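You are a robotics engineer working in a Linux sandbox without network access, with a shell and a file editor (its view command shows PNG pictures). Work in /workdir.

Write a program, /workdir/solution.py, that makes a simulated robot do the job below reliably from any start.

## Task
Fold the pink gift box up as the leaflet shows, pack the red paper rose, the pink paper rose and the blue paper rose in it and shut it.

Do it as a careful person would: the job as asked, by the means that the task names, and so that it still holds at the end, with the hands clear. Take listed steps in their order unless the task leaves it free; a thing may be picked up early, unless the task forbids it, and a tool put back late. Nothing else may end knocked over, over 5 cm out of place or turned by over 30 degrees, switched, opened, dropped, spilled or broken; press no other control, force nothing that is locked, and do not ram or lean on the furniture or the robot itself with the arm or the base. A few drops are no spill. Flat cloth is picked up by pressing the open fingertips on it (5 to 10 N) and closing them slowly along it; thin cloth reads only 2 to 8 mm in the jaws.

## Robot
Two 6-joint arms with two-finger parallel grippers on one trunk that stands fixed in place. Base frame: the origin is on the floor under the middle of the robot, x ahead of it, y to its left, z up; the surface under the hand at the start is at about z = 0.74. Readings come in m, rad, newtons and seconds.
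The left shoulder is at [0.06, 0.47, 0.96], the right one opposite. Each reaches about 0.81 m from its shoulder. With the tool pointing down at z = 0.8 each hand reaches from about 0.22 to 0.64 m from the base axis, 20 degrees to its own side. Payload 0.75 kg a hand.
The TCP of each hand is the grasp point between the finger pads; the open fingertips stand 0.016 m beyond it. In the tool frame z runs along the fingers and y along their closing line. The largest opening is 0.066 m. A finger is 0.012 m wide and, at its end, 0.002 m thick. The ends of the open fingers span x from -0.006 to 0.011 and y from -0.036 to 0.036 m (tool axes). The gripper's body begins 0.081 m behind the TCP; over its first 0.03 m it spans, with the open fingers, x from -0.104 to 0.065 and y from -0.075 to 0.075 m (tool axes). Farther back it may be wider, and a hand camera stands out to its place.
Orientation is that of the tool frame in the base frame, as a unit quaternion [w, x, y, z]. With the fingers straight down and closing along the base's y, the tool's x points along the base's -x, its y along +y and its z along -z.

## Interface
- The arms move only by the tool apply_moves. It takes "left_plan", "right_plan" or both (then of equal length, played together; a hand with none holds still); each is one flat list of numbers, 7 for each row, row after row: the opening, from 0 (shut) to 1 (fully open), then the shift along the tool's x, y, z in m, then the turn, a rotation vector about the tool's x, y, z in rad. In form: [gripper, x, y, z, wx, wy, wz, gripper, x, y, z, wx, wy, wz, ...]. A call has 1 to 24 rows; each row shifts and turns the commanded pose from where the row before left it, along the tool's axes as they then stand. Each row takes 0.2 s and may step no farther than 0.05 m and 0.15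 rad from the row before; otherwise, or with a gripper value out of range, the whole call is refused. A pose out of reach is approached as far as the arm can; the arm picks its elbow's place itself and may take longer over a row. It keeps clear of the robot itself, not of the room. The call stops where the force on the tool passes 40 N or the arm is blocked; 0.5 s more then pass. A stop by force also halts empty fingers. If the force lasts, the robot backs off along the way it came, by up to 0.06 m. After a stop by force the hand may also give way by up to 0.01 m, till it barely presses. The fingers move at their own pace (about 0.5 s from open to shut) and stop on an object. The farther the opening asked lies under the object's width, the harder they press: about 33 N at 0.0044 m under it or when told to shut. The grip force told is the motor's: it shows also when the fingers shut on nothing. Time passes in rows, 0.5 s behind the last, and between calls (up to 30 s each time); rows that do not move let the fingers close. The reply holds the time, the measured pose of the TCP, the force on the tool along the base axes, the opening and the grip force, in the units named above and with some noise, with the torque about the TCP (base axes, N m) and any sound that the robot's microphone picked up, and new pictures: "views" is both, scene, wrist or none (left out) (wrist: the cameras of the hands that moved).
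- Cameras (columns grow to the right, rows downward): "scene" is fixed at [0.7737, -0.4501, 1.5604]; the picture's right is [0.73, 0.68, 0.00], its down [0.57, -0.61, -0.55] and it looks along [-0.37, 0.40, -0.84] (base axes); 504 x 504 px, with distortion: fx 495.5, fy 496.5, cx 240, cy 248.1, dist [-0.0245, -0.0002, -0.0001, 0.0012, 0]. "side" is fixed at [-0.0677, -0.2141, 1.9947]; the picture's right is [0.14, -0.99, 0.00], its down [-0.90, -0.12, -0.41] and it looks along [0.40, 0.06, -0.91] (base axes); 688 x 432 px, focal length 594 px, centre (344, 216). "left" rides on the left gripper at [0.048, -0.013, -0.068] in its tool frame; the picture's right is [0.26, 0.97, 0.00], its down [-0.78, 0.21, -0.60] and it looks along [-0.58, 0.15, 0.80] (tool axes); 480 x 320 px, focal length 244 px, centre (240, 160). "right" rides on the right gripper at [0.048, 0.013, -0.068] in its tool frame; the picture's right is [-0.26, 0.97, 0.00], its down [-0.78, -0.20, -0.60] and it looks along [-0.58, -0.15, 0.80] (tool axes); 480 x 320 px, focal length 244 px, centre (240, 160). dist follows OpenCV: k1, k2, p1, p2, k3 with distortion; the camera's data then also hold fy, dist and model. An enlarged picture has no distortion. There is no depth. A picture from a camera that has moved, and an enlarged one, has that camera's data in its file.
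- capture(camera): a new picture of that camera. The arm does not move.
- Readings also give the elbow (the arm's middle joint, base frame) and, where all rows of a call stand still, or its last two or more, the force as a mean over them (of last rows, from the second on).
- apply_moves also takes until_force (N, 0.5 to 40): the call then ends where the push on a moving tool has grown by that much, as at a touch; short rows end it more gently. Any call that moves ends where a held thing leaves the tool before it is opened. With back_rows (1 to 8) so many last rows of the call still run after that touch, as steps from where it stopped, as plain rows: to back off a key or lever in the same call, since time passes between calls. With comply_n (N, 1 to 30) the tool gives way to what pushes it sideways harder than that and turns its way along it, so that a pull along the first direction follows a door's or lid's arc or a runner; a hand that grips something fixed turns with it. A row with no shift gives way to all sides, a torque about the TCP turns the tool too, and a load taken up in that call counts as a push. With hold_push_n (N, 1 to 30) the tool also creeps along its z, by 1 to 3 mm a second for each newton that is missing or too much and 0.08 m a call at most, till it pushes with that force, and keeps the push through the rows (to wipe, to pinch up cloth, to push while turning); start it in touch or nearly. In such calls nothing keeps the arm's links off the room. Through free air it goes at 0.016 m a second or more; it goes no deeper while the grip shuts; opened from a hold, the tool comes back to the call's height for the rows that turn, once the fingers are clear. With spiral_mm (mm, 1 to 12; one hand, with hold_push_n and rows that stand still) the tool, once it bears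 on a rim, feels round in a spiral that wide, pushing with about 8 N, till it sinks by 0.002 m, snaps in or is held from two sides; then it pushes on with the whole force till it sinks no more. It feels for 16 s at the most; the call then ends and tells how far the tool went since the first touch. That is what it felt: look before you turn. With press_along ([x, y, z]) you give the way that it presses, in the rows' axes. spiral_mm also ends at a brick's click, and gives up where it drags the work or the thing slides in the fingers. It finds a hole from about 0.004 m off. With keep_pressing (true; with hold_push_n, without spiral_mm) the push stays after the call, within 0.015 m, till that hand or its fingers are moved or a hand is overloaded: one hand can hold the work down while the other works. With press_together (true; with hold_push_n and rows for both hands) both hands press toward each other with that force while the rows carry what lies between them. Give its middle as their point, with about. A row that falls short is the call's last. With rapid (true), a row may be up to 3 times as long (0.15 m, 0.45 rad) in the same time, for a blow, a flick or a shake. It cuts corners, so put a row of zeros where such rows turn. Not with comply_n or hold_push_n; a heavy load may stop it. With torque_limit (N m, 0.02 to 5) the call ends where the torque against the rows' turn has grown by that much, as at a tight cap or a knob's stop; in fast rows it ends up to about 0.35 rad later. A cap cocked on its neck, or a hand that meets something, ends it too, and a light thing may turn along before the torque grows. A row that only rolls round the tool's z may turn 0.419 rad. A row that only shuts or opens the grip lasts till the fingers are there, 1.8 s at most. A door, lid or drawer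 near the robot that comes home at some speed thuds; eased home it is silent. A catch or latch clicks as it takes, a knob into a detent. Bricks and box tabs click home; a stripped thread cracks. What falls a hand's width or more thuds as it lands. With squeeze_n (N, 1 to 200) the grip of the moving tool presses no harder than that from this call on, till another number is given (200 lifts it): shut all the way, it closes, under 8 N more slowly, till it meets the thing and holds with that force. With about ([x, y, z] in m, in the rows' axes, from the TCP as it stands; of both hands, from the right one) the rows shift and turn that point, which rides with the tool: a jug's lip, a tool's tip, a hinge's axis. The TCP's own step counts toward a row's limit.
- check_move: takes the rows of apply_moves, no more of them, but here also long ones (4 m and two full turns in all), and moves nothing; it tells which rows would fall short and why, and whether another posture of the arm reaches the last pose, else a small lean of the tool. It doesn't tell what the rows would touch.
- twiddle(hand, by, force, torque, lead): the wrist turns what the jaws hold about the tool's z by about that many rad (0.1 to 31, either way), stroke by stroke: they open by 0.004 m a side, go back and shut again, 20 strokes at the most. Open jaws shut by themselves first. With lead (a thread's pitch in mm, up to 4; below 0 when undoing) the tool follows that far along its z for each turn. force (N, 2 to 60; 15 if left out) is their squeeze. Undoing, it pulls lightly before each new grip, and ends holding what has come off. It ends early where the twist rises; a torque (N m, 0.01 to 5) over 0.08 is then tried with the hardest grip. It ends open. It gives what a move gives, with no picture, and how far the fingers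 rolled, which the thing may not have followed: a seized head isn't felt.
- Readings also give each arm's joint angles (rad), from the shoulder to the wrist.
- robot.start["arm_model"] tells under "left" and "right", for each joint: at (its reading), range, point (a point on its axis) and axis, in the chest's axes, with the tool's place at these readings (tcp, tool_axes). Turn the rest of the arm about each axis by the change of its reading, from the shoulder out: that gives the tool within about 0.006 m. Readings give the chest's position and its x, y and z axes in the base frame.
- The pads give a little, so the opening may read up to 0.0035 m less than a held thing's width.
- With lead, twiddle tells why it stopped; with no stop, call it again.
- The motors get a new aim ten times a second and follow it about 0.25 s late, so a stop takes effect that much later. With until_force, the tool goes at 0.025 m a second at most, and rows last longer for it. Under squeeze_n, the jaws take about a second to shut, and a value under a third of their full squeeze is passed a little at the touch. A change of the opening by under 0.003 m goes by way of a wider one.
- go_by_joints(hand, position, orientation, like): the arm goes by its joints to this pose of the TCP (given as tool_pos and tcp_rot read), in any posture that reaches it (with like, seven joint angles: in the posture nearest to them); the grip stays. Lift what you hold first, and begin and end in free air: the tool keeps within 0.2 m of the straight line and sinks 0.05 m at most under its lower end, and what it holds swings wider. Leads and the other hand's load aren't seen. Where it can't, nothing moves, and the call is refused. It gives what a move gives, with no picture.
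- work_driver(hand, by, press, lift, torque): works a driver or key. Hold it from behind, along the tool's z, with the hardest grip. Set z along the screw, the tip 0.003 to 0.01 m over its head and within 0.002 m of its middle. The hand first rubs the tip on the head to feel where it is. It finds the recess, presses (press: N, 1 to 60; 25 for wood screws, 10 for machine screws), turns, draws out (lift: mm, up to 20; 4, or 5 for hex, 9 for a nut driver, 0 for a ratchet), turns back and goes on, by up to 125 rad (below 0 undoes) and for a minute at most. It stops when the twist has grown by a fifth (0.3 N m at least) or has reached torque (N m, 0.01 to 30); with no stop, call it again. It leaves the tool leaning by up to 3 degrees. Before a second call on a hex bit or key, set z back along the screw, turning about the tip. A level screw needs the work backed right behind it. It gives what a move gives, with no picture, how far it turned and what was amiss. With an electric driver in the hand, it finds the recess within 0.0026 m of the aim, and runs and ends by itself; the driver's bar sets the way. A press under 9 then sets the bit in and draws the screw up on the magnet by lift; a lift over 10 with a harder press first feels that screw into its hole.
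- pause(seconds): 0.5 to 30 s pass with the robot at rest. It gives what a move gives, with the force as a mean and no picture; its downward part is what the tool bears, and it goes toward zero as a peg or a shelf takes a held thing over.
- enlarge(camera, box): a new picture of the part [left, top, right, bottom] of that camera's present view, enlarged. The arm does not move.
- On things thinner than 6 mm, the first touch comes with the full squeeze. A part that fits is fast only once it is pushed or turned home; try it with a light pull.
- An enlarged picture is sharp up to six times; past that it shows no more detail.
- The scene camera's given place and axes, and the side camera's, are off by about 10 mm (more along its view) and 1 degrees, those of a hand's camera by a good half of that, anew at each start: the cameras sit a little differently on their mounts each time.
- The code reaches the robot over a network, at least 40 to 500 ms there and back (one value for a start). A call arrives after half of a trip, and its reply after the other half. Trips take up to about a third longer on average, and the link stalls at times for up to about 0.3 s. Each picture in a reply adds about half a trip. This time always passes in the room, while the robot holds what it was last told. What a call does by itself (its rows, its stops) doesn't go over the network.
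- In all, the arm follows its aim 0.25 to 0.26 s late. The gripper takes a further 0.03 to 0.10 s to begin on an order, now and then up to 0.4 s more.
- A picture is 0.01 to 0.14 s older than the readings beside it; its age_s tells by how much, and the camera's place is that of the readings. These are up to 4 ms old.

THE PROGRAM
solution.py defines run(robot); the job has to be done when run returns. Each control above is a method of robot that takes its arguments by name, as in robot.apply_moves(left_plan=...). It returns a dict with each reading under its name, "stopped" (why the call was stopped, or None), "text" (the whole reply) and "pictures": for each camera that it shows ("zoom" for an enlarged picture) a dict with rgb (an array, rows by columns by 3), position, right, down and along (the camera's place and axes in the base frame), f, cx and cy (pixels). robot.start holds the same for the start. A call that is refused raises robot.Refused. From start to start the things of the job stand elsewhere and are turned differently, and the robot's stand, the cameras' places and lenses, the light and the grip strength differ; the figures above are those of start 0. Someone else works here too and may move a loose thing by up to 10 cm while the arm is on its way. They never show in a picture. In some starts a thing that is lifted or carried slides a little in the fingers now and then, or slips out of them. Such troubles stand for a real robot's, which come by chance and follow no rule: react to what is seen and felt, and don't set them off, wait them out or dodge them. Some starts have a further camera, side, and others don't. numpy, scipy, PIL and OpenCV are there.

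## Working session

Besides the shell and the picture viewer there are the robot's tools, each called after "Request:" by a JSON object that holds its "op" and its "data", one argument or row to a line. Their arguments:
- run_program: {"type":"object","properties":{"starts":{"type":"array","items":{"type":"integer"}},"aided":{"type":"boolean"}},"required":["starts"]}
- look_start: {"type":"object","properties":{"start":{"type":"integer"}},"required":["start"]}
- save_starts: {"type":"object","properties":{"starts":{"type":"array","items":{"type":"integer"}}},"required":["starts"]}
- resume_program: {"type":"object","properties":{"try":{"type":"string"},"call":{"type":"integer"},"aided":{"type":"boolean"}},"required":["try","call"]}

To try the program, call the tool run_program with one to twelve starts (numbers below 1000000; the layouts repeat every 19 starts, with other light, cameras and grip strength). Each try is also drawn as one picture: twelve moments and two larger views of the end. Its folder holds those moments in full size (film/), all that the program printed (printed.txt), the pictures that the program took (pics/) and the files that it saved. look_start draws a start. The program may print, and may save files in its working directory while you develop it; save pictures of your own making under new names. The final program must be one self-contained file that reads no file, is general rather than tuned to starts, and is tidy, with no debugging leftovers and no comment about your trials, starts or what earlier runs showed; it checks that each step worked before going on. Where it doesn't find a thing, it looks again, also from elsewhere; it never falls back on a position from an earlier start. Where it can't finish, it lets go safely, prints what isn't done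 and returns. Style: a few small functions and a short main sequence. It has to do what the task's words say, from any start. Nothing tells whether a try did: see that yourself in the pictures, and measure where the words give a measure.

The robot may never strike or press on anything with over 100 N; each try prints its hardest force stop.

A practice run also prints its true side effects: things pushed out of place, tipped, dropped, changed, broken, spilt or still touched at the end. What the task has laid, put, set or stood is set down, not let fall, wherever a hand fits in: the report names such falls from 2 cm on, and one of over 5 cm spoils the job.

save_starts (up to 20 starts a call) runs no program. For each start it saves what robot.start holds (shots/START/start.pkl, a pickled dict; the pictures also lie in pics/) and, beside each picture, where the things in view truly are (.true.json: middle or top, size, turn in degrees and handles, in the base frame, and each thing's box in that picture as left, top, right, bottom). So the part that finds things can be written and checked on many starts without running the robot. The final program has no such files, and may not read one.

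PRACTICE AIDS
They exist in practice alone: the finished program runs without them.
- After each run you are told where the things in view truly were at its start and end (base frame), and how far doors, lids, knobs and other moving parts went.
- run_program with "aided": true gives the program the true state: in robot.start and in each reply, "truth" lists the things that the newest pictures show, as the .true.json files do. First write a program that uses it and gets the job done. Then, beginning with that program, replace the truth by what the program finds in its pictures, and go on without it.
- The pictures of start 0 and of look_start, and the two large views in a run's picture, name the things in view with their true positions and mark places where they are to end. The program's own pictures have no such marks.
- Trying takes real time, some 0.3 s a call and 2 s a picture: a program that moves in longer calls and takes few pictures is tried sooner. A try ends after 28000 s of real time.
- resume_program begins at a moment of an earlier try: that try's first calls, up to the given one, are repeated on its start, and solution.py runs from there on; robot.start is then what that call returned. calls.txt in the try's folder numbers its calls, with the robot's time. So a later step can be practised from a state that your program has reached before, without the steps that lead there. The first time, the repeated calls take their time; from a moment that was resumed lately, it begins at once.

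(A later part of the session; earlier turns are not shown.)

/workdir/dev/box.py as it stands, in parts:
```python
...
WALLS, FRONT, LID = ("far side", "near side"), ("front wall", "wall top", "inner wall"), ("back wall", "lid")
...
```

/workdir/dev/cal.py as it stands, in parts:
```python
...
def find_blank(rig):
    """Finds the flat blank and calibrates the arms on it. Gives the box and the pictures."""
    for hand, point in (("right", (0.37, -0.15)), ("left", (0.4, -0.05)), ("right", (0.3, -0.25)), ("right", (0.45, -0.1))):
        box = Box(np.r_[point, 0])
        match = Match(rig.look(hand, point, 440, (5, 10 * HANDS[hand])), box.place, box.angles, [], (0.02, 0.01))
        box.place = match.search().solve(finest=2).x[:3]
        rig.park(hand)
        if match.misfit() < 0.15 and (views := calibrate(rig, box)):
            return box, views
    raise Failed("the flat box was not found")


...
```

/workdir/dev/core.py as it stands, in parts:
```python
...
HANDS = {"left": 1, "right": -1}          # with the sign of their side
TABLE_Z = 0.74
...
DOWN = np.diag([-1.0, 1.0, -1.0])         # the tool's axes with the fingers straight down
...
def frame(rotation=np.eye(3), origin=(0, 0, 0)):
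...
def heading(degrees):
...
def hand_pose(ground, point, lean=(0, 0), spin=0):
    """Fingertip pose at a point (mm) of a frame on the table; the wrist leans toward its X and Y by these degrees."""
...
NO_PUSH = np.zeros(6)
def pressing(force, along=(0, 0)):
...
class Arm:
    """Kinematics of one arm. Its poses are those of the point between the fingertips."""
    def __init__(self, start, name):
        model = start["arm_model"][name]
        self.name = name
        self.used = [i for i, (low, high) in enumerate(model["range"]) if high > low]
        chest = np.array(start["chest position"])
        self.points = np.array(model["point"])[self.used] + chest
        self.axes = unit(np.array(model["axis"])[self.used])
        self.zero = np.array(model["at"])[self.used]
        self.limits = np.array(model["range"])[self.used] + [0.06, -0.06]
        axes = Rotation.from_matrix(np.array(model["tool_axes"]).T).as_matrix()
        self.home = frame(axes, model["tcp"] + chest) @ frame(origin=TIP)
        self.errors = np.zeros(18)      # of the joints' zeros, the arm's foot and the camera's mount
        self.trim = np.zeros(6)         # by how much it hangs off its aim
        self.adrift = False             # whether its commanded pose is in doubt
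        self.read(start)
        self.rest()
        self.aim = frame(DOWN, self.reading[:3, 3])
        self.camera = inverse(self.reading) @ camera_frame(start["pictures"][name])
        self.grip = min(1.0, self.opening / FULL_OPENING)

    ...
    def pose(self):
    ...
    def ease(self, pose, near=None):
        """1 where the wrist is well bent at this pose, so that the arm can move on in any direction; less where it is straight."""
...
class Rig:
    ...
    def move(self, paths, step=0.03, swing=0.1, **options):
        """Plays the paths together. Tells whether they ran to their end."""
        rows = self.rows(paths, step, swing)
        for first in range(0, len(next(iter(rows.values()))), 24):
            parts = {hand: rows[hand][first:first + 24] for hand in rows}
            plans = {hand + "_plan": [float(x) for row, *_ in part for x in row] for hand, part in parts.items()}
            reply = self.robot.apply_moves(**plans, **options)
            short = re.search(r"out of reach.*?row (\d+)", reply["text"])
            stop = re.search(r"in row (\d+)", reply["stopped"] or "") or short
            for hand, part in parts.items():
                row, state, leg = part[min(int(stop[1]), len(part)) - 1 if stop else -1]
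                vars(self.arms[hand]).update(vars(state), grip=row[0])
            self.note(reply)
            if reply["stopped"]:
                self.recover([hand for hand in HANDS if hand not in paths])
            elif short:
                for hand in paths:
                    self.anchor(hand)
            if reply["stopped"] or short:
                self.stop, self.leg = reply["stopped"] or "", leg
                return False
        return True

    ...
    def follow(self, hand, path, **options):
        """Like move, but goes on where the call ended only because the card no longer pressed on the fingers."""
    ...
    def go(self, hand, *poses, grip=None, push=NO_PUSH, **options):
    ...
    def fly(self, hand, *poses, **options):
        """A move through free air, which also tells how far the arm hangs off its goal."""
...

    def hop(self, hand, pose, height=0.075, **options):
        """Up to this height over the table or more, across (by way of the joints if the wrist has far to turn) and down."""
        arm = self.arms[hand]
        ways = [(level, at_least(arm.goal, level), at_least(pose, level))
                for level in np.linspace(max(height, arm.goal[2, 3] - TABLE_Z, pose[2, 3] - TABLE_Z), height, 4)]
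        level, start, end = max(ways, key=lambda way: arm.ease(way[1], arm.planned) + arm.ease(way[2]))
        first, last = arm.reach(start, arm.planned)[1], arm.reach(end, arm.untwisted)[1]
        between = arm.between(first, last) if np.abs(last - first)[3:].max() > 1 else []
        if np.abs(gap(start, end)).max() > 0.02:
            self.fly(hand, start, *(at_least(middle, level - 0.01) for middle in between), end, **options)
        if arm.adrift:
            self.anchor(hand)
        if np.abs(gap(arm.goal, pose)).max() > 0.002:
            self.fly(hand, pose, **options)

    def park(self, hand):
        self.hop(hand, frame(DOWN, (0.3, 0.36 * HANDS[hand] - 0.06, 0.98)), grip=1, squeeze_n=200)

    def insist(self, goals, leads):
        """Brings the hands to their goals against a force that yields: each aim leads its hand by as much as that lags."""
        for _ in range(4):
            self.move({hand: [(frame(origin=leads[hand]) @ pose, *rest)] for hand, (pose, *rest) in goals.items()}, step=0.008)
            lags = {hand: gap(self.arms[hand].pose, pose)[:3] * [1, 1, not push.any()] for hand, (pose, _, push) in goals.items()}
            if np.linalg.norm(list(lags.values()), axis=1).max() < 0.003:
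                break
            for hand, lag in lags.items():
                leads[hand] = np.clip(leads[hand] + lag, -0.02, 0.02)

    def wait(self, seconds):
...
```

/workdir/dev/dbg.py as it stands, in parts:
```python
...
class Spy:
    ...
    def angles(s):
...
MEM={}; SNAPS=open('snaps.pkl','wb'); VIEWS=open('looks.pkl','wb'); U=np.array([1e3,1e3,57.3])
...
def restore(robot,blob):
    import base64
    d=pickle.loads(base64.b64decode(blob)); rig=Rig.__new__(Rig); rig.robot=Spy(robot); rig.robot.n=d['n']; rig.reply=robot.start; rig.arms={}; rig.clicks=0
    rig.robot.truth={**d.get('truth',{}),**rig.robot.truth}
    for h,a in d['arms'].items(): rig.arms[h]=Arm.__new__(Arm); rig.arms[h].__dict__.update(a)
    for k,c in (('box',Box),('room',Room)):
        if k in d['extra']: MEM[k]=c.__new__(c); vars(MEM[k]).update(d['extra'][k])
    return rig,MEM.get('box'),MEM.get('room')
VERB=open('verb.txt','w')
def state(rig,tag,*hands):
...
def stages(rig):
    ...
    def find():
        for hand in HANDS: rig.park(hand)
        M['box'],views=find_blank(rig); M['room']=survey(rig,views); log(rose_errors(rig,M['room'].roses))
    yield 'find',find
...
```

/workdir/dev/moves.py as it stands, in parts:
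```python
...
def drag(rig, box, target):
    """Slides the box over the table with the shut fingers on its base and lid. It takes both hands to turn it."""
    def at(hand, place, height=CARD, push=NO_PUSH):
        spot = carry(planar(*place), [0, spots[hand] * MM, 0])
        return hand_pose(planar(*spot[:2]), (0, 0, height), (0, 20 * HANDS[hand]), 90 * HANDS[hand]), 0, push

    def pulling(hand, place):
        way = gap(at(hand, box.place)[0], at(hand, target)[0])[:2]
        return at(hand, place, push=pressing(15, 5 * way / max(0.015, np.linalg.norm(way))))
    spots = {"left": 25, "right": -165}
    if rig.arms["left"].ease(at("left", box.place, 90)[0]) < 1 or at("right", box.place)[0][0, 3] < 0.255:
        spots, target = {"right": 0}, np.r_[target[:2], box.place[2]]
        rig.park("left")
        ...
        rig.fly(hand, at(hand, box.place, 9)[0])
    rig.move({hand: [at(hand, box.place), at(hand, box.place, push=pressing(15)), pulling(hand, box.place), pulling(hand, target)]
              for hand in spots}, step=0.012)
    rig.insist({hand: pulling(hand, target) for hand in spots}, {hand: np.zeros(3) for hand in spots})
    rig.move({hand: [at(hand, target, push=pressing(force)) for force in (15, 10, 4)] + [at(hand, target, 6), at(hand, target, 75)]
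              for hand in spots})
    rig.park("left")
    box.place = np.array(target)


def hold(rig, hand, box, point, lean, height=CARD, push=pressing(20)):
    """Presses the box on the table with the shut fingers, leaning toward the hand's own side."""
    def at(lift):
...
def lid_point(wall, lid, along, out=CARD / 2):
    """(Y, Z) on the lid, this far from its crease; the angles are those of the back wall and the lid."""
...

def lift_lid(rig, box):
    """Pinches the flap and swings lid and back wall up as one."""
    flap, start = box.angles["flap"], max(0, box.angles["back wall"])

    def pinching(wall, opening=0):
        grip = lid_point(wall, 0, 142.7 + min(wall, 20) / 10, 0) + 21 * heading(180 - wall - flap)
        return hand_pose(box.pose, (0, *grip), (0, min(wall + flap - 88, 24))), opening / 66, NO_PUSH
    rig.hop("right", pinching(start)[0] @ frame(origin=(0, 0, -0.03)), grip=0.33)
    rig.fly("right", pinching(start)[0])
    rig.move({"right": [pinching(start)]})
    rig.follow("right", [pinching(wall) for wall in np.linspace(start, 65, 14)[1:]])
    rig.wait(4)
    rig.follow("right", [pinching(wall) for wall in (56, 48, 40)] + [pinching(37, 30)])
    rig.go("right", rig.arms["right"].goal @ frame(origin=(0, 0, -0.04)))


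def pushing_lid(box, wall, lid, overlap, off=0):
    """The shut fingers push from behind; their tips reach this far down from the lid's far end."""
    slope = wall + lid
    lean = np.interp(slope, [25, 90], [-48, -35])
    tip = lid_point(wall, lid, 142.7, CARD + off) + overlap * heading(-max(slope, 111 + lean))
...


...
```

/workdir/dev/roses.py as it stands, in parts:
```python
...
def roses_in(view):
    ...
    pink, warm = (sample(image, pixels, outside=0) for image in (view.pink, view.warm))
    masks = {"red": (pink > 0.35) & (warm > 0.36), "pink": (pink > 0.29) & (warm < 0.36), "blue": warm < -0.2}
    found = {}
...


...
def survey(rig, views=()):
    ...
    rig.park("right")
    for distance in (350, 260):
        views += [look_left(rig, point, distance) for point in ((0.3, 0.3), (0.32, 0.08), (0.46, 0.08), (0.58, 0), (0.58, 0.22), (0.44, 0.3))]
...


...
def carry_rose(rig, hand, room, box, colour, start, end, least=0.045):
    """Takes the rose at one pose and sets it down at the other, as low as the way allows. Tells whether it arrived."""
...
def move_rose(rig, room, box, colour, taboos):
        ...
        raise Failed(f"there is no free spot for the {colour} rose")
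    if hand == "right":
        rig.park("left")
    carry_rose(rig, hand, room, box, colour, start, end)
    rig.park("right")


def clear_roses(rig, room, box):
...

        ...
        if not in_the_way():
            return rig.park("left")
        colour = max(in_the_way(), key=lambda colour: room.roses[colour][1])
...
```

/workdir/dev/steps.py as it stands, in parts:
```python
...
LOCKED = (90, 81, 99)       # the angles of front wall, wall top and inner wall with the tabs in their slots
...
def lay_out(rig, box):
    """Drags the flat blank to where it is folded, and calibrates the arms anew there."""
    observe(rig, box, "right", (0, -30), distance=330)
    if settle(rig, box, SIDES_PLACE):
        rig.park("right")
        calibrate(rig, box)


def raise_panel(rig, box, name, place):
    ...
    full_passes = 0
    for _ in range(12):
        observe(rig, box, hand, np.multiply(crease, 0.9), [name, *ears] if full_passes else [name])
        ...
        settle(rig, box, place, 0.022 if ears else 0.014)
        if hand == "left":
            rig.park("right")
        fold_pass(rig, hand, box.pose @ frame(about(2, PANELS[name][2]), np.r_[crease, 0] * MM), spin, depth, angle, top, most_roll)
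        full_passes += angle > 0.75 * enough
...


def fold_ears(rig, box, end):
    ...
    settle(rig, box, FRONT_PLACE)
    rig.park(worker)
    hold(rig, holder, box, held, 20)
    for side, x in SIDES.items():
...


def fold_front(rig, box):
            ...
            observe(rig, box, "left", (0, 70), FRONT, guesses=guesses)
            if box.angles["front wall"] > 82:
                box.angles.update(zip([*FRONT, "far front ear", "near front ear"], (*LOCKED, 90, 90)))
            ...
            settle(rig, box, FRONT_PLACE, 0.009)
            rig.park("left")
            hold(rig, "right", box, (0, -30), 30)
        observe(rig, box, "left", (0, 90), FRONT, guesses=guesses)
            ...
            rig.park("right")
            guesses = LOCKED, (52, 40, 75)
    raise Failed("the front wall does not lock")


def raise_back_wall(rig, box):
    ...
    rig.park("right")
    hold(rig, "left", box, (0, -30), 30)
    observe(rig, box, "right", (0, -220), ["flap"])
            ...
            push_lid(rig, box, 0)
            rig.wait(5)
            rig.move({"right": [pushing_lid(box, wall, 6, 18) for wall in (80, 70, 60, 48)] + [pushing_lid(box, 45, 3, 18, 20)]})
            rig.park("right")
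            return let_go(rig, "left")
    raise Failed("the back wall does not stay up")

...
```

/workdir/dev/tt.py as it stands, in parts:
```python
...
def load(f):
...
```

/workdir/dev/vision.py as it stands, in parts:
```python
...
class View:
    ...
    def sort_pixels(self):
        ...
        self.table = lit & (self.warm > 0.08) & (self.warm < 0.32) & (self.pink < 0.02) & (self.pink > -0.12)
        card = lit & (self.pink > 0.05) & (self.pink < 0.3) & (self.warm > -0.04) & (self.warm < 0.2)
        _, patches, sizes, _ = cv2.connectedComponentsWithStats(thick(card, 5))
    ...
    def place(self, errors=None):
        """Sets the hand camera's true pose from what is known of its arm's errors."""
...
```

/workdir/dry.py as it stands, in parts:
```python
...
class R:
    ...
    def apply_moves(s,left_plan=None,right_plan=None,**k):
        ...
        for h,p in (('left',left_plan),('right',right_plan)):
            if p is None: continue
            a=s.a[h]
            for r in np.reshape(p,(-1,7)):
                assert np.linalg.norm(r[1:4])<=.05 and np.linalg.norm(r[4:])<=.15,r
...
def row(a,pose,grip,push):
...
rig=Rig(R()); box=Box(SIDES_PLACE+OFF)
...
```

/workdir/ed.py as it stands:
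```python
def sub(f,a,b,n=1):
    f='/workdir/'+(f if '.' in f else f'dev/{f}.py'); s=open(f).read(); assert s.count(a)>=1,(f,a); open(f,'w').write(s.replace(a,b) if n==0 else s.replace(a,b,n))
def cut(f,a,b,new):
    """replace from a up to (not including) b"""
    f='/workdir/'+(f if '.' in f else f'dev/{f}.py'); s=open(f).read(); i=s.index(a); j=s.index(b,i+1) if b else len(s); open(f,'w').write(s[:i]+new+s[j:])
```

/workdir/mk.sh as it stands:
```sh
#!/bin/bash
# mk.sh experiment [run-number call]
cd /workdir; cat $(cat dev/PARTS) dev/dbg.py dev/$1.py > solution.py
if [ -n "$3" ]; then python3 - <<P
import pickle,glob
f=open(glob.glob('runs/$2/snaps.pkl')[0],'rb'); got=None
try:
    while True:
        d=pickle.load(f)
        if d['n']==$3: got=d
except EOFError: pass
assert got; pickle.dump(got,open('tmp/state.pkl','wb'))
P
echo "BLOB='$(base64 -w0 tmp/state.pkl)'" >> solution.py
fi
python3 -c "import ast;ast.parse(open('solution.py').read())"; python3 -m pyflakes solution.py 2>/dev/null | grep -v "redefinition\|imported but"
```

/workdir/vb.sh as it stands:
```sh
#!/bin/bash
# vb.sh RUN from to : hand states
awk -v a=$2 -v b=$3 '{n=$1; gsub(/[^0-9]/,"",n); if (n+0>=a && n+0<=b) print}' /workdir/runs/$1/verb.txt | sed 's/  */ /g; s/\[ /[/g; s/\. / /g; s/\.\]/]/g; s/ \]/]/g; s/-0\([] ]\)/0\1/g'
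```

```bash
cd /workdir && python3 - <<'E'
from ed import *
sub('core','''        self.adrift = False             # whether its commanded pose is in doubt
''','''        self.adrift = False             # whether its commanded pose is in doubt
        self.parked = False
''')
sub('core','vars(self.arms[hand]).update(vars(state), grip=row[0])','vars(self.arms[hand]).update(vars(state), grip=row[0], parked=False)')
sub('core','''    def hop(self, hand, pose, height=0.075, **options):''','''    def travel(self, hand, pose, height=0.075, **options):''')
cut('core','    def park(self, hand):','    def insist(','''    def park(self, hand):
        if not self.arms[hand].parked:
            self.travel(hand, frame(DOWN, (0.3, 0.36 * HANDS[hand] - 0.06, 0.98)), grip=1, squeeze_n=200)
            self.arms[hand].parked = True

    def hop(self, hand, pose, height=0.075, **options):
        """Travels to a pose. The other hand makes room first, unless it is holding the box down."""
        for other, arm in self.arms.items():
            if other != hand and not arm.push.any():
                self.park(other)
        self.travel(hand, pose, height, **options)

''')
sub('cal','''                continue
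        rig.park(hand)
''','''                continue
''')
sub('cal','''        rig.park(hand)
        if match''','''        if match''')
sub('roses','''    rig.park("right")
    for distance in (350''','''    for distance in (350''')
sub('roses','''    if hand == "right":
        rig.park("left")
    carry_rose(rig, hand, room, box, colour, start, end)
    rig.park("right")
''','''    carry_rose(rig, hand, room, box, colour, start, end)
''')
sub('roses','return rig.park("left")','return')
sub('roses','"pink": (pink > 0.29)','"pink": (pink > 0.27)')
sub('vision','(self.pink < 0.3)','(self.pink < 0.27)')
cut('moves','    spots = {"left": 25','    rig.move({hand: [at(hand, box.place), at','''    spots = {"right": -165, "left": 25}
    if at("right", box.place)[0][0, 3] < 0.255 or any(rig.arms["left"].ease(at("left", box.place, height)[0]) < 1 for height in (-15, 90)):
        spots, target = {"right": 0}, np.r_[target[:2], box.place[2]]
    for hand in spots:
        rig.hop(hand, at(hand, box.place, 55)[0], 0.08, grip=0)
        rig.fly(hand, at(hand, box.place, 9)[0])
        rig.move({hand: [at(hand, box.place), at(hand, box.place, push=pressing(14))]})
''')
sub('moves','''    rig.move({hand: [at(hand, box.place), at(hand, box.place, push=pressing(15)), pulling(hand, box.place), pulling(hand, target)]
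              for hand in spots}, step=0.012)''','''    rig.move({hand: [pulling(hand, box.place), pulling(hand, target)] for hand in spots}, step=0.012)''')
sub('moves','push=pressing(15, 5 * way','push=pressing(14, 5 * way')
sub('moves','for force in (15, 10, 4)]','for force in (14, 9, 4)]')
sub('moves','''    rig.park("left")
    box.place = np.array(target)''','''    box.place = np.array(target)''')
cut('moves','def lift_lid','def pushing_lid','''def lift_lid(rig, box):
    """Pinches the flap and swings lid and back wall up as one. A light pull keeps the crease between them straight."""
    flap, start = box.angles["flap"], np.maximum(0, [box.angles[name] for name in LID])

    def pinching(wall, lid=0, pull=0, opening=0):
        lean = min(wall + lid + flap - 88, 24)
        grip = lid_point(wall, lid, 142.7 + pull, 0) + 21 * heading(92 - lean)
        return hand_pose(box.pose, (0, *grip), (0, lean)), opening / 66, NO_PUSH
    first = pinching(*start)[0]
    rig.hop("right", first @ frame(origin=(0, 0, -0.03)), first[2, 3] - TABLE_Z + 0.05, grip=0.33)
    rig.fly("right", first)
    rig.move({"right": [pinching(*start)]})
    rig.follow("right", [pinching(start[0] + (68 - start[0]) * share, start[1] * max(0, 1 - 3 * share), 7 * min(1, 3 * share))
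                         for share in np.linspace(0, 1, 14)[1:]])
    rig.wait(5)
    rig.follow("right", [pinching(60, pull=3), pinching(50), pinching(42), pinching(39, opening=30)])
    rig.go("right", rig.arms["right"].goal @ frame(origin=(0, 0, -0.04)))


''')
sub('steps','''        rig.park("right")
        calibrate''','''        calibrate''')
sub('steps','''        if hand == "left":
            rig.park("right")
''','')
sub('steps','''    rig.park(worker)
''','')
sub('steps','''            rig.park("left")
''','')
sub('steps','''    rig.park("right")
    hold(rig, "left", box, (0, -30)''','''    hold(rig, "left", box, (0, -30)''')
sub('steps','''            rig.park("right")
            guesses = LOCKED''','''            guesses = LOCKED''')
sub('steps','''            rig.park("right")
            return let_go''','''            return let_go''')
sub('steps','''        rig.park("right")
        rig.wait(5)''','''        rig.wait(5)''')
sub('steps','box.angles["front wall"] > 82','box.angles["front wall"] > 72')
sub('steps','for _ in range(12):','for _ in range(15):')
sub('dbg',"rig.arms[h]=Arm.__new__(Arm);","rig.arms[h]=Arm.__new__(Arm); rig.arms[h].parked=False;")
E
python3 dry.py; grep -n "park" dev/steps.py
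```

```text
far side 98; near side 96; back ears 120; front ears 82; inner wall 200; far wing 145; near wing 97; flap 54; back wall 97; shut 88; 
q5 18 inner_wall raise_front left [310. 104.  10.] z[ 0.1 -0.3 -0.9] x[-1.  -0.  -0.1] g0.4
('glue', (0.42, 0.175), 'inner_wall') -1 inner_wall left [371.  98.  53.] z[-0.2 -0.4 -0.9] x[-1.   0.   0.2] g0.7
('glue', (0.46, 0.175), 'inner_wall') 24 inner_wall left [371.  98.  53.] z[-0.2 -0.4 -0.9] x[-1.   0.   0.2] g0.7
('hands', 'inner_wall') -5 inner_wall lock_front right [284.  18.  45.] z[ 0.2  0.3 -0.9] x[-0.   1.   0.3] g0.0
('glue', (0.42, 0.175), 'inner_wall raise_front') 21 inner_wall raise_front left [310. 104.  10.] z[ 0.1 -0.3 -0.9] x[-1.  -0.  -0.1] g0.4
('pom', (0.42, 0.175), 'inner_wall raise_front') 13 inner_wall raise_front left [310. 104.  10.] z[ 0.1 -0.3 -0.9] x[-1.  -0.  -0.1] g0.4
('pom', (0.46, 0.175), 'inner_wall raise_front') 15 inner_wall raise_front left [310. 104.  10.] z[ 0.1 -0.3 -0.9] x[-1.  -0.  -0.1] g0.4
('glue', (0.42, 0.175), 'far_wing drag') 29 far_wing drag left [375.  -5.   2.] z[ 0.  -0.3 -0.9] x[ 0.  -0.9  0.3] g0.0
('glue', (0.42, 0.175), 'back_wall drag') 29 back_wall drag left [375.  -5.   2.] z[ 0.  -0.3 -0.9] x[-0.  -0.9  0.3] g0.0
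('glue', (0.42, 0.175), 'shut') 21 shut left [350.  23.  47.] z[ 0.  -0.6 -0.8] x[-0.  -0.8  0.6] g0.0
('hands', 'shut') -6 shut tuck_flap left [305.   3. 118.] z[-0.  -0.7 -0.7] x[-1. -0. -0.] g0.5
('glue', (0.42, 0.175), 'shut tuck_flap') 18 shut tuck_flap left [350.  73.  67.] z[ 0.  -0.6 -0.8] x[-0.  -0.8  0.6] g0.0
```

```bash
cd /workdir
./mk.sh full 070_start8 1020
```

```text
(no output)
```

Request:
{"op": "resume_program", "data": {
  "try": "070_start8",
  "call": 1020,
  "aided": true
}}

```text
start 8: the program ran to its end; ended at 2521 s after 259 calls; force stops 9, the hardest at 40 N; side effects: none; picture: runs/071_start8/film.png
truly, at the start (base frame, m): pink gift box middle [0.371, -0.074, 0.741], turned 170.0 degrees; paper rose middle [0.531, 0.149, 0.753], turned -80.0 degrees; pink gift box inside top [0.371, -0.075, 0.743], turned 170.0 degrees; paper rose middle [0.406, 0.214, 0.754], turned 23.0 degrees; paper rose middle [0.299, 0.179, 0.754], turned -28.0 degrees; glue applicator middle [0.42, 0.325, 0.804], turned -90.0 degrees; fringed pompom middle [0.29, 0.35, 0.751], turned 90.0 degrees; pink gift box back wall middle [0.354, -0.171, 0.741], turned to -0.0 degrees (shut 90.0, open 0.0); pink gift box right back ear middle [0.263, -0.154, 0.741], turned to 0.0 degrees (shut 90.0, open 0.0); pink gift box right side middle [0.279, -0.058, 0.741], turned to 0.0 degrees (shut 90.0, open 0.0); pink gift box left back ear middle [0.446, -0.186, 0.741], turned to 0.0 degrees (shut 90.0, open 0.0); pink gift box left side middle [0.463, -0.09, 0.741], turned to 0.0 degrees (shut 90.0, open 0.0); pink gift box lid middle [0.338, -0.262, 0.741], turned to 0.0 degrees (shut 90.0, open 0.0); pink gift box right lid wing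 middle [0.255, -0.25, 0.741], turned to 0.0 degrees (shut 90.0, open 0.0); pink gift box front wall middle [0.388, 0.023, 0.741], turned to -0.0 degrees (shut 90.0, open 0.0); dotted tin lid middle [0.375, 0.475, 0.752], turned -90.0 degrees
truly, at the end (base frame, m): pink gift box middle [0.382, -0.021, 0.742], turned 176.0 degrees; paper rose middle [0.531, 0.149, 0.753], turned -80.0 degrees; pink gift box inside top [0.382, -0.022, 0.743], turned 176.0 degrees; paper rose middle [0.406, 0.214, 0.754], turned 23.0 degrees; paper rose middle [0.299, 0.179, 0.754], turned -28.0 degrees; pink gift box right lid wing middle [0.301, -0.21, 0.758], turned to 86.2 degrees (shut 90.0, open 0.0); pink gift box right back ear middle [0.331, -0.092, 0.762], turned to 86.7 degrees (shut 90.0, open 0.0); pink gift box lid middle [0.37, -0.211, 0.741], turned to 0.3 degrees (shut 90.0, open 0.0); pink gift box back wall middle [0.375, -0.119, 0.742], turned to -0.4 degrees (shut 90.0, open 0.0); pink gift box lid flap middle [0.365, -0.292, 0.756], turned to 57.3 degrees (shut 90.0, open 0.0); pink gift box right side middle [0.311, -0.016, 0.763], turned to 91.7 degrees (shut 90.0, open 0.0); pink gift box left back ear middle [0.424, -0.098, 0.763], turned to 86.5 degrees (shut 90.0, open 0.0); pink gift box left lid wing middle [0.436, -0.218, 0.758], turned to 91.2 degrees (shut 90.0, open 0.0); glue applicator middle [0.42, 0.325, 0.804], turned -90.0 degrees; fringed pompom middle [0.29, 0.35, 0.751], turned 90.0 degrees; pink gift box left side middle [0.453, -0.025, 0.763], turned to 89.4 degrees (shut 90.0, open 0.0)
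truly, parts that move: pink gift box back wall turns from 90 (shut) to 0 (open) degrees: -0 at the start, -0.9 to 1.3 on the way, -0.4 at the end; pink gift box right back ear turns from 90 (shut) to 0 (open) degrees: 0 at the start, -78 to 150.2 on the way, 86.7 at the end; pink gift box right side turns from 90 (shut) to 0 (open) degrees: 0 at the start, 0 to 161.1 on the way, 91.7 at the end; pink gift box left back ear turns from 90 (shut) to 0 (open) degrees: 0 at the start, -22.2 to 149.9 on the way, 86.5 at the end; pink gift box left side turns from 90 (shut) to 0 (open) degrees: 0 at the start, 0 to 145.8 on the way, 89.4 at the end; pink gift box lid turns from 90 (shut) to 0 (open) degrees: 0 at the start, -0.3 to 0.7 on the way, 0.3 at the end; pink gift box right lid wing turns from 90 (shut) to 0 (open) degrees: 0 at the start, 0 to 147.3 on the way, 86.2 at the end; pink gift box front wall turns from 90 (shut) to 0 (open) degrees: -0 at the start, -0.2 to 90.7 on the way, 89.3 at the end
```

```bash
cd /workdir; cut -c1-200 runs/071_start8/log.txt; ./vb.sh 071_start8 1020 1075 | cut -c1-200 | head -50
```

```text
== [1020] 2077s find | Fs=89 Ns=92 FF=90 NF=90 FB=86 NB=87 fw=89 wt=92 iw=87 Fw=91 Nw=86 fl=57 [382. -21.  -4.]
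[1089] calib False 00000001000000 std 1.11 max 2.8 seed err [ 96.  -35.5  -1.3] err [ 96.  -35.5  -1.3]
[1147] calib False 000000000000 std 1.26 max 2.8 seed err [ -78.2 -255.   172.5] err [ -78.2 -255.   172.5]
[1213] calib False 00000000000000 std 1.27 max 2.8 seed err [ 78.1 -25.4   1.5] err [ 78.1 -25.4   1.5]
[1279] calib False 00000000000010 std 1.56 max 3.1 seed err [-100.    24.8   -0.2] err [-100.    24.8   -0.2]
EXC Failed('the flat box was not found') [('find', 1645), ('find_blank', 841)]
== [1279] 2521s FAILED | Fs=89 Ns=92 FF=90 NF=90 FB=86 NB=87 fw=89 wt=92 iw=87 Fw=91 Nw=86 fl=57 [382. -21.  -4.]
```

```bash
cd /workdir && python3 - <<'E'
from ed import *
sub('dbg',"    return rig,MEM.get('box')","    MEM['stage']=d['extra']['stage']\n    return rig,MEM.get('box')")
E
./mk.sh full 070_start8 1020; python3 -c "
import pickle;d=pickle.load(open('tmp/state.pkl','rb'));print(d['extra']['stage'],d['extra'].keys())"
```

```text
back wall dict_keys(['stage', 'box', 'room'])
```

Request:
{"op": "resume_program", "data": {
  "try": "070_start8",
  "call": 1020,
  "aided": true
}}

```text
start 8: the program ran to its end; ended at 2697 s after 325 calls; force stops 0; side effects: none; picture: runs/072_start8/film.png
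truly, at the start (base frame, m): pink gift box middle [0.371, -0.074, 0.741], turned 170.0 degrees; paper rose middle [0.531, 0.149, 0.753], turned -80.0 degrees; pink gift box inside top [0.371, -0.075, 0.743], turned 170.0 degrees; paper rose middle [0.406, 0.214, 0.754], turned 23.0 degrees; paper rose middle [0.299, 0.179, 0.754], turned -28.0 degrees; glue applicator middle [0.42, 0.325, 0.804], turned -90.0 degrees; fringed pompom middle [0.29, 0.35, 0.751], turned 90.0 degrees; pink gift box back wall middle [0.354, -0.171, 0.741], turned to -0.0 degrees (shut 90.0, open 0.0); pink gift box right back ear middle [0.263, -0.154, 0.741], turned to 0.0 degrees (shut 90.0, open 0.0); pink gift box right side middle [0.279, -0.058, 0.741], turned to 0.0 degrees (shut 90.0, open 0.0); pink gift box left back ear middle [0.446, -0.186, 0.741], turned to 0.0 degrees (shut 90.0, open 0.0); pink gift box left side middle [0.463, -0.09, 0.741], turned to 0.0 degrees (shut 90.0, open 0.0); pink gift box lid middle [0.338, -0.262, 0.741], turned to 0.0 degrees (shut 90.0, open 0.0); pink gift box right lid wing middle [0.255, -0.25, 0.741], turned to 0.0 degrees (shut 90.0, open 0.0); pink gift box front wall middle [0.388, 0.023, 0.741], turned to -0.0 degrees (shut 90.0, open 0.0); dotted tin lid middle [0.375, 0.475, 0.752], turned -90.0 degrees
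truly, at the end (base frame, m): pink gift box middle [0.307, -0.05, 0.741], turned 179.0 degrees; paper rose middle [0.653, 0.033, 0.758], turned -140.0 degrees; pink gift box inside top [0.307, -0.051, 0.743], turned 179.0 degrees; paper rose middle [0.406, 0.214, 0.754], turned 23.0 degrees; paper rose middle [0.299, 0.179, 0.754], turned -28.0 degrees; pink gift box lid flap middle [0.305, -0.259, 0.885], turned to 57.2 degrees (shut 90.0, open 0.0); pink gift box lid middle [0.306, -0.21, 0.82], turned to 0.0 degrees (shut 90.0, open 0.0); pink gift box right lid wing middle [0.238, -0.2, 0.834], turned to 86.0 degrees (shut 90.0, open 0.0); pink gift box left lid wing middle [0.372, -0.202, 0.834], turned to 91.1 degrees (shut 90.0, open 0.0); pink gift box left side middle [0.379, -0.05, 0.763], turned to 89.3 degrees (shut 90.0, open 0.0); glue applicator middle [0.42, 0.325, 0.804], turned -90.0 degrees; pink gift box wall top middle [0.308, 0.024, 0.784], turned to 91.2 degrees (shut 90.0, open 0.0); pink gift box front wall middle [0.308, 0.027, 0.763], turned to 89.3 degrees (shut 90.0, open 0.0); leaflet middle [0.636, -0.226, 0.873], turned -104.0 degrees; pink gift box inner wall middle [0.308, 0.02, 0.763], turned to 87.8 degrees (shut 90.0, open 0.0); pink gift box left back ear middle [0.354, -0.124, 0.763], turned to 87.7 degrees (shut 90.0, open 0.0)
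truly, parts that move: pink gift box back wall turns from 90 (shut) to 0 (open) degrees: -0 at the start, -1.3 to 89.2 on the way, 43 at the end; pink gift box right back ear turns from 90 (shut) to 0 (open) degrees: 0 at the start, 0 to 88.5 on the way, 87.9 at the end; pink gift box right side turns from 90 (shut) to 0 (open) degrees: 0 at the start, 0 to 91.7 on the way, 91.6 at the end; pink gift box left back ear turns from 90 (shut) to 0 (open) degrees: 0 at the start, 0 to 89.5 on the way, 87.7 at the end; pink gift box left side turns from 90 (shut) to 0 (open) degrees: 0 at the start, 0 to 89.4 on the way, 89.3 at the end; pink gift box lid turns from 90 (shut) to 0 (open) degrees: 0 at the start, -0.5 to 9.2 on the way, 0 at the end; pink gift box right lid wing turns from 90 (shut) to 0 (open) degrees: 0 at the start, 0 to 86.2 on the way, 86 at the end; pink gift box front wall turns from 90 (shut) to 0 (open) degrees: -0 at the start, -0 to 89.3 on the way, 89.3 at the end
```

```bash
cd /workdir; cut -c1-200 runs/072_start8/log.txt; ./vb.sh 072_start8 1060 1160 | cut -c1-160 | grep -A14 "lift_lid\|carry_rose" | head -70
```

```text
== [1020] 2077s back wall | Fs=89 Ns=92 FF=90 NF=90 FB=86 NB=87 fw=89 wt=92 iw=87 Fw=91 Nw=86 fl=57 [382. -21.  -4.]
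[1044] see#0 r mf0.1 at [323. -42.  -3.] err [ 0.2  4.1 -0. ] 
[1066] see#1 r mf0.1 at [333. -24.  -7.] err [3.2 2.5 0.4] 
[1088] see#2 r mf0.1 at [316. -39.  -3.] err [ 0.7  2.6 -0.3] 
[1110] see#3 r mf0.1 at [309. -46.  -1.] err [-0.4  4.4  0.3] 
[1120] see#4 r mf0.1 at [309. -48.  -1.] err [0.4 2.2 0.2] fl=58/57
[1132] see#5 r mf0.2 at [308. -49.  -1.] err [0.  3.9 0.3] bw=25/25 lid=1/-0
== [1138] 2329s pack | Fs=89 Ns=92 FF=90 NF=90 FB=88 NB=88 fw=89 wt=91 iw=88 bw=42 Fw=91 Nw=86 fl=57 [307. -49.  -1.]
[1144] see#6 l mf0.7 at [305. -47.  -0.] err [-2.2  3.3  0.7] bw=35/43 lid=8/0
[1148] sight red[532. 150.]e2
[1158] carry l red False [532. 150.] [285. -91.] lean 12
[1162] see#8 l mf0.6 at [306. -47.  -1.] err [-1.   3.4  0.4] bw=35/43 lid=8/0
[1166] sight red[554. 150.]e4
[1176] carry l red False [554. 150.] [286. -90.] lean 12
[1180] see#10 l mf0.7 at [308. -48.  -0.] err [0.6 2.4 0.5] bw=34/43 lid=10/0
[1184] sight red[551. 139.]e4
[1194] carry l red False [551. 139.] [287. -91.] lean 12
[1198] see#12 l mf1.0 at [306. -48.  -0.] err [-0.9  2.4  0.6] bw=34/43 lid=10/0
[1202] sight red[555. 133.]e4
[1212] carry l red False [555. 133.] [286. -91.] lean 12
[1216] see#14 l mf0.7 at [307. -47.  -1.] err [0.3 2.8 0.5] bw=34/43 lid=10/0
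[1220] sight red[556. 127.]e4
[1230] carry l red False [556. 127.] [287. -91.] lean 12
[1234] see#16 l mf0.7 at [305. -46.  -1.] err [-2.1  3.5  0.5] bw=34/43 lid=11/0
[1238] sight red[535. 109.]e4
[1248] carry l red False [535. 109.] [284. -90.] lean 12
[1252] see#18 l mf0.9 at [307. -46.  -1.] err [-0.4  4.2  0.5] bw=35/43 lid=11/0
[1256] sight red[542. 103.]e3
[1266] carry l red False [542. 103.] [286. -90.] lean 12
[1270] see#20 l mf1.3 at [307. -47.  -0.] err [-0.3  3.4  0.7] bw=34/43 lid=10/0
[1274] sight red[560.  82.]e1
[1284] carry l red False [560.  82.] [286. -91.] lean 24
[1288] see#22 l mf0.1 at [307. -48.  -0.] err [-0.1  2.2  0.6] bw=35/43 lid=10/0
[1292] sight red[589.  61.]e1
[1302] carry l red False [589.  61.] [287. -92.] lean 24
[1306] see#24 l mf1.0 at [307. -47.  -0.] err [0.2 2.6 0.7] bw=35/43 lid=10/0
[1310] sight red[607.  55.]e1
[1320] carry l red False [607.  55.] [570. 105.] lean 34
[1324] see#26 l mf1.4 at [305. -48.  -0.] err [-1.6  2.5  0.5] bw=36/43 lid=10/0
[1328] sight red[630.  42.]e1
[1337] carry l red False [630.  42.] [570. 105.] lean 42
[1341] see#28 l mf0.4 at [306. -46.  -0.] err [-1.   4.2  0.6] bw=36/43 lid=10/0
[1345] sight red[658.  32.]e5
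EXC Failed('the red rose is out of reach') [('pack_roses', 1510), ('move_rose', 1033)]
== [1345] 2696s FAILED | Fs=89 Ns=92 FF=90 NF=90 FB=88 NB=88 fw=89 wt=91 iw=88 bw=43 Fw=91 Nw=86 fl=57 [307. -50.  -1.]
>[1120] lift_lid []
[1121] r:[-0.5 -287.6 165.6] m[-1 1 -3] F[-4 0 0] op21.5,0N | [309 -50 -1]
[1122] r:[-0.6 -289.3 47.7] m[-1 0 3] F[2 -1 3] op21.5,0N | [309 -50 -1]
[1123] r:[-3.5 -272.6 18.1] m[-4 1 -1] F[-2 -1 2] op21.5,0N | [309 -50 -1]
[1124] r:[-3.2 -272.8 19.4] m[-3 1 0] F[1 1 -1] op1.7,33N | fl=59 [309 -50 -1]
[1125] r:[-4.2 -140.6 192.7] m[-4 0 -7] F[-3 -3 -9] op1.8,33N | NB=88 bw=61 lid=8 fl=43 [308 -53 -1]
[1126] w r:[-3.9 -139.9 193.4] m[-4 1 -6] F[-2 -2 -8] op1.8,33N | [308 -53 -1]
[1127] r:[-0.5 -218.6 138.9] m[-1 0 0] F[4 4 0] op29.9,0N | bw=25 lid=0 fl=57 [308 -53 -1]
[1128] r:[-1.4 -213.8 177.5] m[-1 -1 -1] F[1 -1 -3] op29.9,0N | [308 -53 -1]
>[1132] push_lid [0]
[1133] r:[-0.4 -255.6 241.5] m[0 1 2] F[3 0 0] op0.0,24N | [308 -53 -1]
[1134] r:[-3.6 -255 50.5] m[-4 2 1] F[-4 0 2] op0.0,24N | [308 -53 -1]
[1135] r:[-3.2 -63.7 163.1] m[-3 -4 -5] F[-3 -4 0] op0.0,24N | FB=90 bw=89 lid=9 [308 -53 -1]
>[1148] carry_rose [0]
[1149] l:[241.7 225.8 134.9] m[15 28 0] F[-9 4 -2] op65.9,0N | FB=88 bw=43 lid=0 [307 -50 -1]
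[1150] l:[243.9 223.2 48.2] m[17 25 1] F[2 1 3] op65.9,0N | [307 -50 -1]
[1151] l:[245.9 221.6 21.2] m[19 23 14] F[-10 8 19] op65.9,0N | [307 -50 -1]
[1152] l:[247.7 218 20.7] m[21 20 14] F[-13 8 21] op59.6,3N | [307 -50 -1]
[1153] w l:[247.9 214.1 21.2] m[21 16 14] F[-4 1 20] op48.6,3N | [307 -50 -1]
[1154] w l:[246.2 211.4 21] m[20 13 14] F[-8 4 20] op38.7,3N | [307 -50 -1]
[1155] w l:[244.5 209.3 20.9] m[18 11 14] F[-8 3 20] op27.9,3N | [307 -50 -1]
[1156] w l:[244.5 207.7 21.1] m[18 9 14] F[-6 1 19] op21.5,3N | [307 -50 -1]
[1157] l:[245.9 221.6 5.3] m[19 23 -2] F[2 0 2] op46.0,0N | [307 -50 -1]
[1158] l:[241.4 225.3 87.7] m[15 27 -12] F[0 0 -4] op46.0,0N | [307 -50 -1]
```

```bash
cd /workdir && ./vb.sh 072_start8 1020 1044 | cut -c1-200 ; ./vb.sh 072_start8 1110 1117 | cut -c1-200; ./vb.sh 072_start8 1166 1170 | cut -c1-200; sed -n '1,4p;116,131p' runs/072_start8/calls.txt | cut -c1-150
```

```text
>[1020] drag []
[1022] l:[-100.6 314.9 238.3] m[-3 2 -2] F[-3 3 -2] op65.7,0N | Fs=89 Ns=92 FF=90 NF=90 FB=86 NB=87 fw=89 wt=92 iw=87 Fw=91 Nw=86 fl=57 [382 -21 -4]
[1023] r:[-1.5 -166.7 164.4] m[-2 -2 -4] F[-3 -3 1] op0.0,23N | [382 -21 -4]
[1024] r:[-2.2 -166 56.8] m[-2 -1 2] F[0 0 2] op0.0,23N | [382 -21 -4]
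[1025] r:[0.7 -163.5 9.5] m[1 2 0] F[1 -1 2] op0.0,23N | [382 -21 -4]
[1026] r:[0.7 -163.4 3.5] m[1 2 1] F[-4 -2 10] op0.0,23N | [382 -20 -4]
[1027] l:[1.5 25.8 231.4] m[2 1 -7] F[-4 6 -2] op0.0,26N | [382 -20 -4]
[1028] l:[-3.8 27.2 55.9] m[-4 2 1] F[1 -1 2] op0.0,25N | [382 -20 -4]
[1029] l:[-0.8 26.3 7.6] m[-1 1 -1] F[-5 5 2] op0.0,26N | [382 -20 -4]
[1030] l:[0.9 24.2 4.7] m[1 -1 2] F[-6 8 13] op0.0,26N | [382 -20 -4]
[1031] r:[-65.6 -204.7 3.3] m[0 -4 1] F[8 2 14] op0.0,23N l:[-64.8 -6.2 5] m[11 5 2] F[11 1 16] op0.0,26N | [323 -49 -4]
[1032] r:[-65.9 -204.8 3.3] m[0 -4 1] F[8 2 13] op0.0,23N l:[-65.2 -6.3 4.8] m[10 5 2] F[10 2 18] op0.0,26N | [323 -49 -4]
[1033] r:[-65.9 -204.5 3.1] m[-1 -8 1] F[-4 -14 20] op0.0,23N l:[-65.9 -6.2 4.6] m[20 10 2] F[13 1 16] op0.0,26N | [322 -49 -3]
[1034] r:[-65.7 -204 3.1] m[-1 -11 1] F[-7 -18 25] op0.0,23N l:[-71.1 -8.4 5.1] m[24 12 3] F[13 4 16] op0.0,26N | [321 -49 -3]
[1035] r:[-65.1 -200.6 3] m[0 -11 0] F[-4 -17 22] op0.0,23N l:[-81.4 -16.8 4.9] m[13 6 2] F[4 10 15] op0.0,26N | [321 -47 -3]
[1036] r:[-65.5 -202.8 76.5] m[0 -2 2] F[0 0 -4] op0.0,23N l:[-69.7 -9.7 71.2] m[6 1 -4] F[1 -1 -3] op0.0,26N | [323 -46 -3]
>[1044] drag []
>[1110] hold [30]
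[1111] r:[-0.7 -373.9 243.2] m[3 1 3] F[5 0 0] op65.7,0N | [309 -50 -1]
[1112] r:[-2.9 -374.7 240.3] m[1 0 0] F[4 1 1] op65.7,0N | [309 -50 -1]
[1113] l:[29.5 -16 238.2] m[29 14 -1] F[-4 7 0] op0.2,26N | [309 -50 -1]
[1114] l:[30.1 -18.4 52.5] m[30 12 3] F[2 -1 1] op0.2,26N | [309 -50 -1]
[1115] l:[29 -16.9 8] m[29 13 -1] F[-4 6 4] op0.2,25N | [309 -50 -1]
[1116] l:[29.9 -18.5 5.5] m[30 11 3] F[-4 5 15] op0.2,26N | [309 -50 -1]
>[1166] carry_rose [0]
[1167] l:[260.1 228 132.6] m[14 29 -4] F[-10 4 -1] op66.0,0N | [307 -50 -1]
[1168] l:[262.1 224.9 48.2] m[16 26 1] F[2 -2 1] op66.0,0N | [307 -50 -1]
[1169] l:[260.4 222.4 7.1] m[15 23 0] F[-8 4 2] op66.0,0N | [307 -50 -1]
[1170] l:[260.5 222.4 2.8] m[15 23 -4] F[6 -2 0] op49.7,0N | [307 -50 -1]
1 1.7 s apply_moves
2 2.8 s apply_moves
3 5.9 s apply_moves
4 6.9 s apply_moves
116 189.1 s apply_moves
117 192.1 s apply_moves
118 193.1 s apply_moves
119 194.4 s pause
120 194.7 s capture
121 200.8 s apply_moves
122 202.8 s apply_moves
123 203.9 s apply_moves
124 209.0 s apply_moves
125 210.9 s apply_moves
126 212.1 s apply_moves
127 214.4 s apply_moves
128 215.4 s apply_moves
129 216.4 s apply_moves
130 217.4 s apply_moves
131 218.3 s apply_moves
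```

```bash
cd /workdir && ./vb.sh 072_start8 1044 1104 | cut -c1-170 | grep "l:"; ls runs/072_start8; grep -n "^105[0-9] \|^106[0-2] " runs/072_start8/calls.txt
```

```text
[1049] l:[-3.3 27.3 230.4] m[-3 2 -10] F[-4 6 0] op0.0,26N | [324 -45 -3]
[1050] l:[-0.2 25.1 58.3] m[0 0 3] F[1 -1 3] op0.0,26N | [325 -44 -3]
[1051] l:[-0.2 24.7 9.3] m[0 0 0] F[0 1 2] op0.0,26N | [325 -44 -3]
[1052] l:[-0.6 25 4.5] m[-1 0 2] F[-5 7 14] op0.0,26N | [325 -44 -3]
[1053] r:[-12.8 -174.1 3.6] m[-4 0 1] F[6 6 11] op0.0,26N l:[-15.5 18.3 4.6] m[4 2 2] F[11 -2 18] op0.0,26N | [312 -51 -3]
[1054] r:[-13.3 -174.4 3.4] m[-4 -1 1] F[4 7 11] op0.0,26N l:[-16.4 18.4 4.6] m[3 2 2] F[9 0 17] op0.0,26N | [311 -52 -3]
[1055] r:[-13.2 -174.6 3.2] m[-8 -1 1] F[-6 -5 17] op0.0,26N l:[-16.6 18.2 4.5] m[5 5 2] F[3 11 18] op0.0,25N | [311 -52 -3]
[1056] r:[-12.9 -174.8 2.8] m[-12 -2 0] F[-12 -12 27] op0.0,26N l:[-16.4 18.2 4.4] m[8 7 2] F[3 12 18] op0.0,26N | [311 -52 -3]
[1057] r:[-12.8 -174.8 2.8] m[-16 -3 0] F[-16 -16 33] op0.0,25N l:[-16.8 15.6 4.7] m[10 7 2] F[3 13 18] op0.0,26N | [311 -52 -3]
[1058] r:[-18.4 -171.2 80.9] m[-9 3 6] F[0 1 -4] op0.0,0N l:[20 39.9 84.2] m[39 24 9] F[1 0 -4] op0.0,26N | [330 -26 -7]
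[1071] l:[22.7 43.1 239.3] m[23 18 1] F[-5 5 -2] op0.0,26N | [331 -25 -7]
[1072] l:[25.4 40.6 57.1] m[25 16 2] F[0 0 3] op0.0,25N | [331 -25 -7]
[1073] l:[25.1 35.2 15.7] m[25 10 7] F[-4 1 8] op0.0,26N | [331 -25 -7]
[1074] l:[24.7 29 8.4] m[25 4 6] F[-1 -3 16] op0.0,26N | bw=-1 lid=1 [331 -25 -7]
[1075] r:[-12.9 -193.3 3.4] m[-7 0 1] F[3 8 13] op0.0,26N l:[4.5 4 5] m[32 9 2] F[1 8 16] op0.0,25N | bw=0 lid=0 [316 -46 -4]
[1076] r:[-12.8 -193.7 3.3] m[-7 0 1] F[2 8 12] op0.0,25N l:[4.4 3.7 4.8] m[32 8 2] F[0 9 16] op0.0,26N | [316 -46 -4]
[1077] r:[-12.4 -193.2 3.2] m[-13 0 1] F[-11 -4 19] op0.0,26N l:[1.4 4.3 4.7] m[49 16 2] F[15 -2 17] op0.0,25N | [315 -46 -4]
[1078] r:[-12.1 -193.3 3] m[-19 0 0] F[-16 -10 27] op0.0,26N l:[1 4.5 4.2] m[48 22 2] F[2 15 19] op0.0,26N | [314 -45 -4]
[1079] r:[-10.5 -192.8 2.8] m[-24 1 0] F[-19 -12 32] op0.0,26N l:[-0.5 -2.1 4.5] m[45 21 2] F[0 16 19] op0.0,26N | [315 -45 -4]
[1080] r:[-10.6 -189 75] m[-5 4 0] F[0 0 -3] op0.0,25N l:[-0.4 13.4 62.5] m[27 18 -12] F[0 0 -3] op0.0,26N | [315 -42 -3]
[1093] l:[22.4 39.5 237.6] m[22 14 -1] F[-5 6 -1] op0.0,23N | [315 -42 -3]
[1094] l:[27.4 38.2 55.1] m[27 13 0] F[-1 2 1] op0.0,23N | [315 -42 -3]
[1095] l:[27.4 35 15.3] m[27 10 6] F[-3 3 5] op0.0,23N | [315 -42 -3]
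[1096] l:[28 28.5 7.9] m[28 4 5] F[-1 -1 12] op0.0,23N | [315 -42 -3]
[1097] r:[-5.5 -174.2 3.5] m[-5 2 1] F[4 9 12] op0.0,26N l:[13.9 18.3 4.7] m[25 4 2] F[2 7 14] op0.0,23N | [309 -49 -2]
[1098] r:[-5.8 -175.1 3.4] m[-5 1 1] F[4 9 13] op0.0,26N l:[13 17.2 4.9] m[25 3 2] F[3 5 13] op0.0,23N | [308 -50 -2]
[1099] r:[-5.2 -174.4 3.2] m[-10 2 1] F[-9 -1 17] op0.0,26N l:[5.4 19 4.9] m[37 8 2] F[13 -7 16] op0.0,23N | [305 -50 -1]
[1100] r:[-4.8 -174.5 2.9] m[-14 4 0] F[-12 -5 23] op0.0,25N l:[5 18.8 4.3] m[36 12 2] F[0 15 20] op0.0,23N | [305 -50 -1]
[1101] r:[-2.9 -175.9 3] m[-16 4 0] F[-14 -3 23] op0.0,25N l:[5.2 17.1 4.1] m[36 15 2] F[-3 19 22] op0.0,23N | [306 -51 0]
[1102] r:[-5.5 -174.2 74.4] m[-5 2 -1] F[-1 0 -3] op0.0,26N l:[17.5 29.8 66.4] m[29 16 -9] F[0 0 -3] op0.0,23N | [309 -50 -1]
calls.txt
film
film.png
log.txt
looks.pkl
pics
printed.txt
snaps.pkl
solution.py
verb.txt
1050:1050 2141.8 s apply_moves
1051:1051 2143.0 s apply_moves
1052:1052 2144.4 s apply_moves
1053:1053 2145.7 s apply_moves
1054:1054 2146.7 s apply_moves
1055:1055 2147.7 s apply_moves
1056:1056 2148.7 s apply_moves
1057:1057 2149.6 s apply_moves
1058:1058 2152.3 s apply_moves
1059:1059 2157.9 s apply_moves
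1060:1060 2159.1 s apply_moves
1061:1061 2160.0 s apply_moves
1062:1062 2165.7 s apply_moves
```

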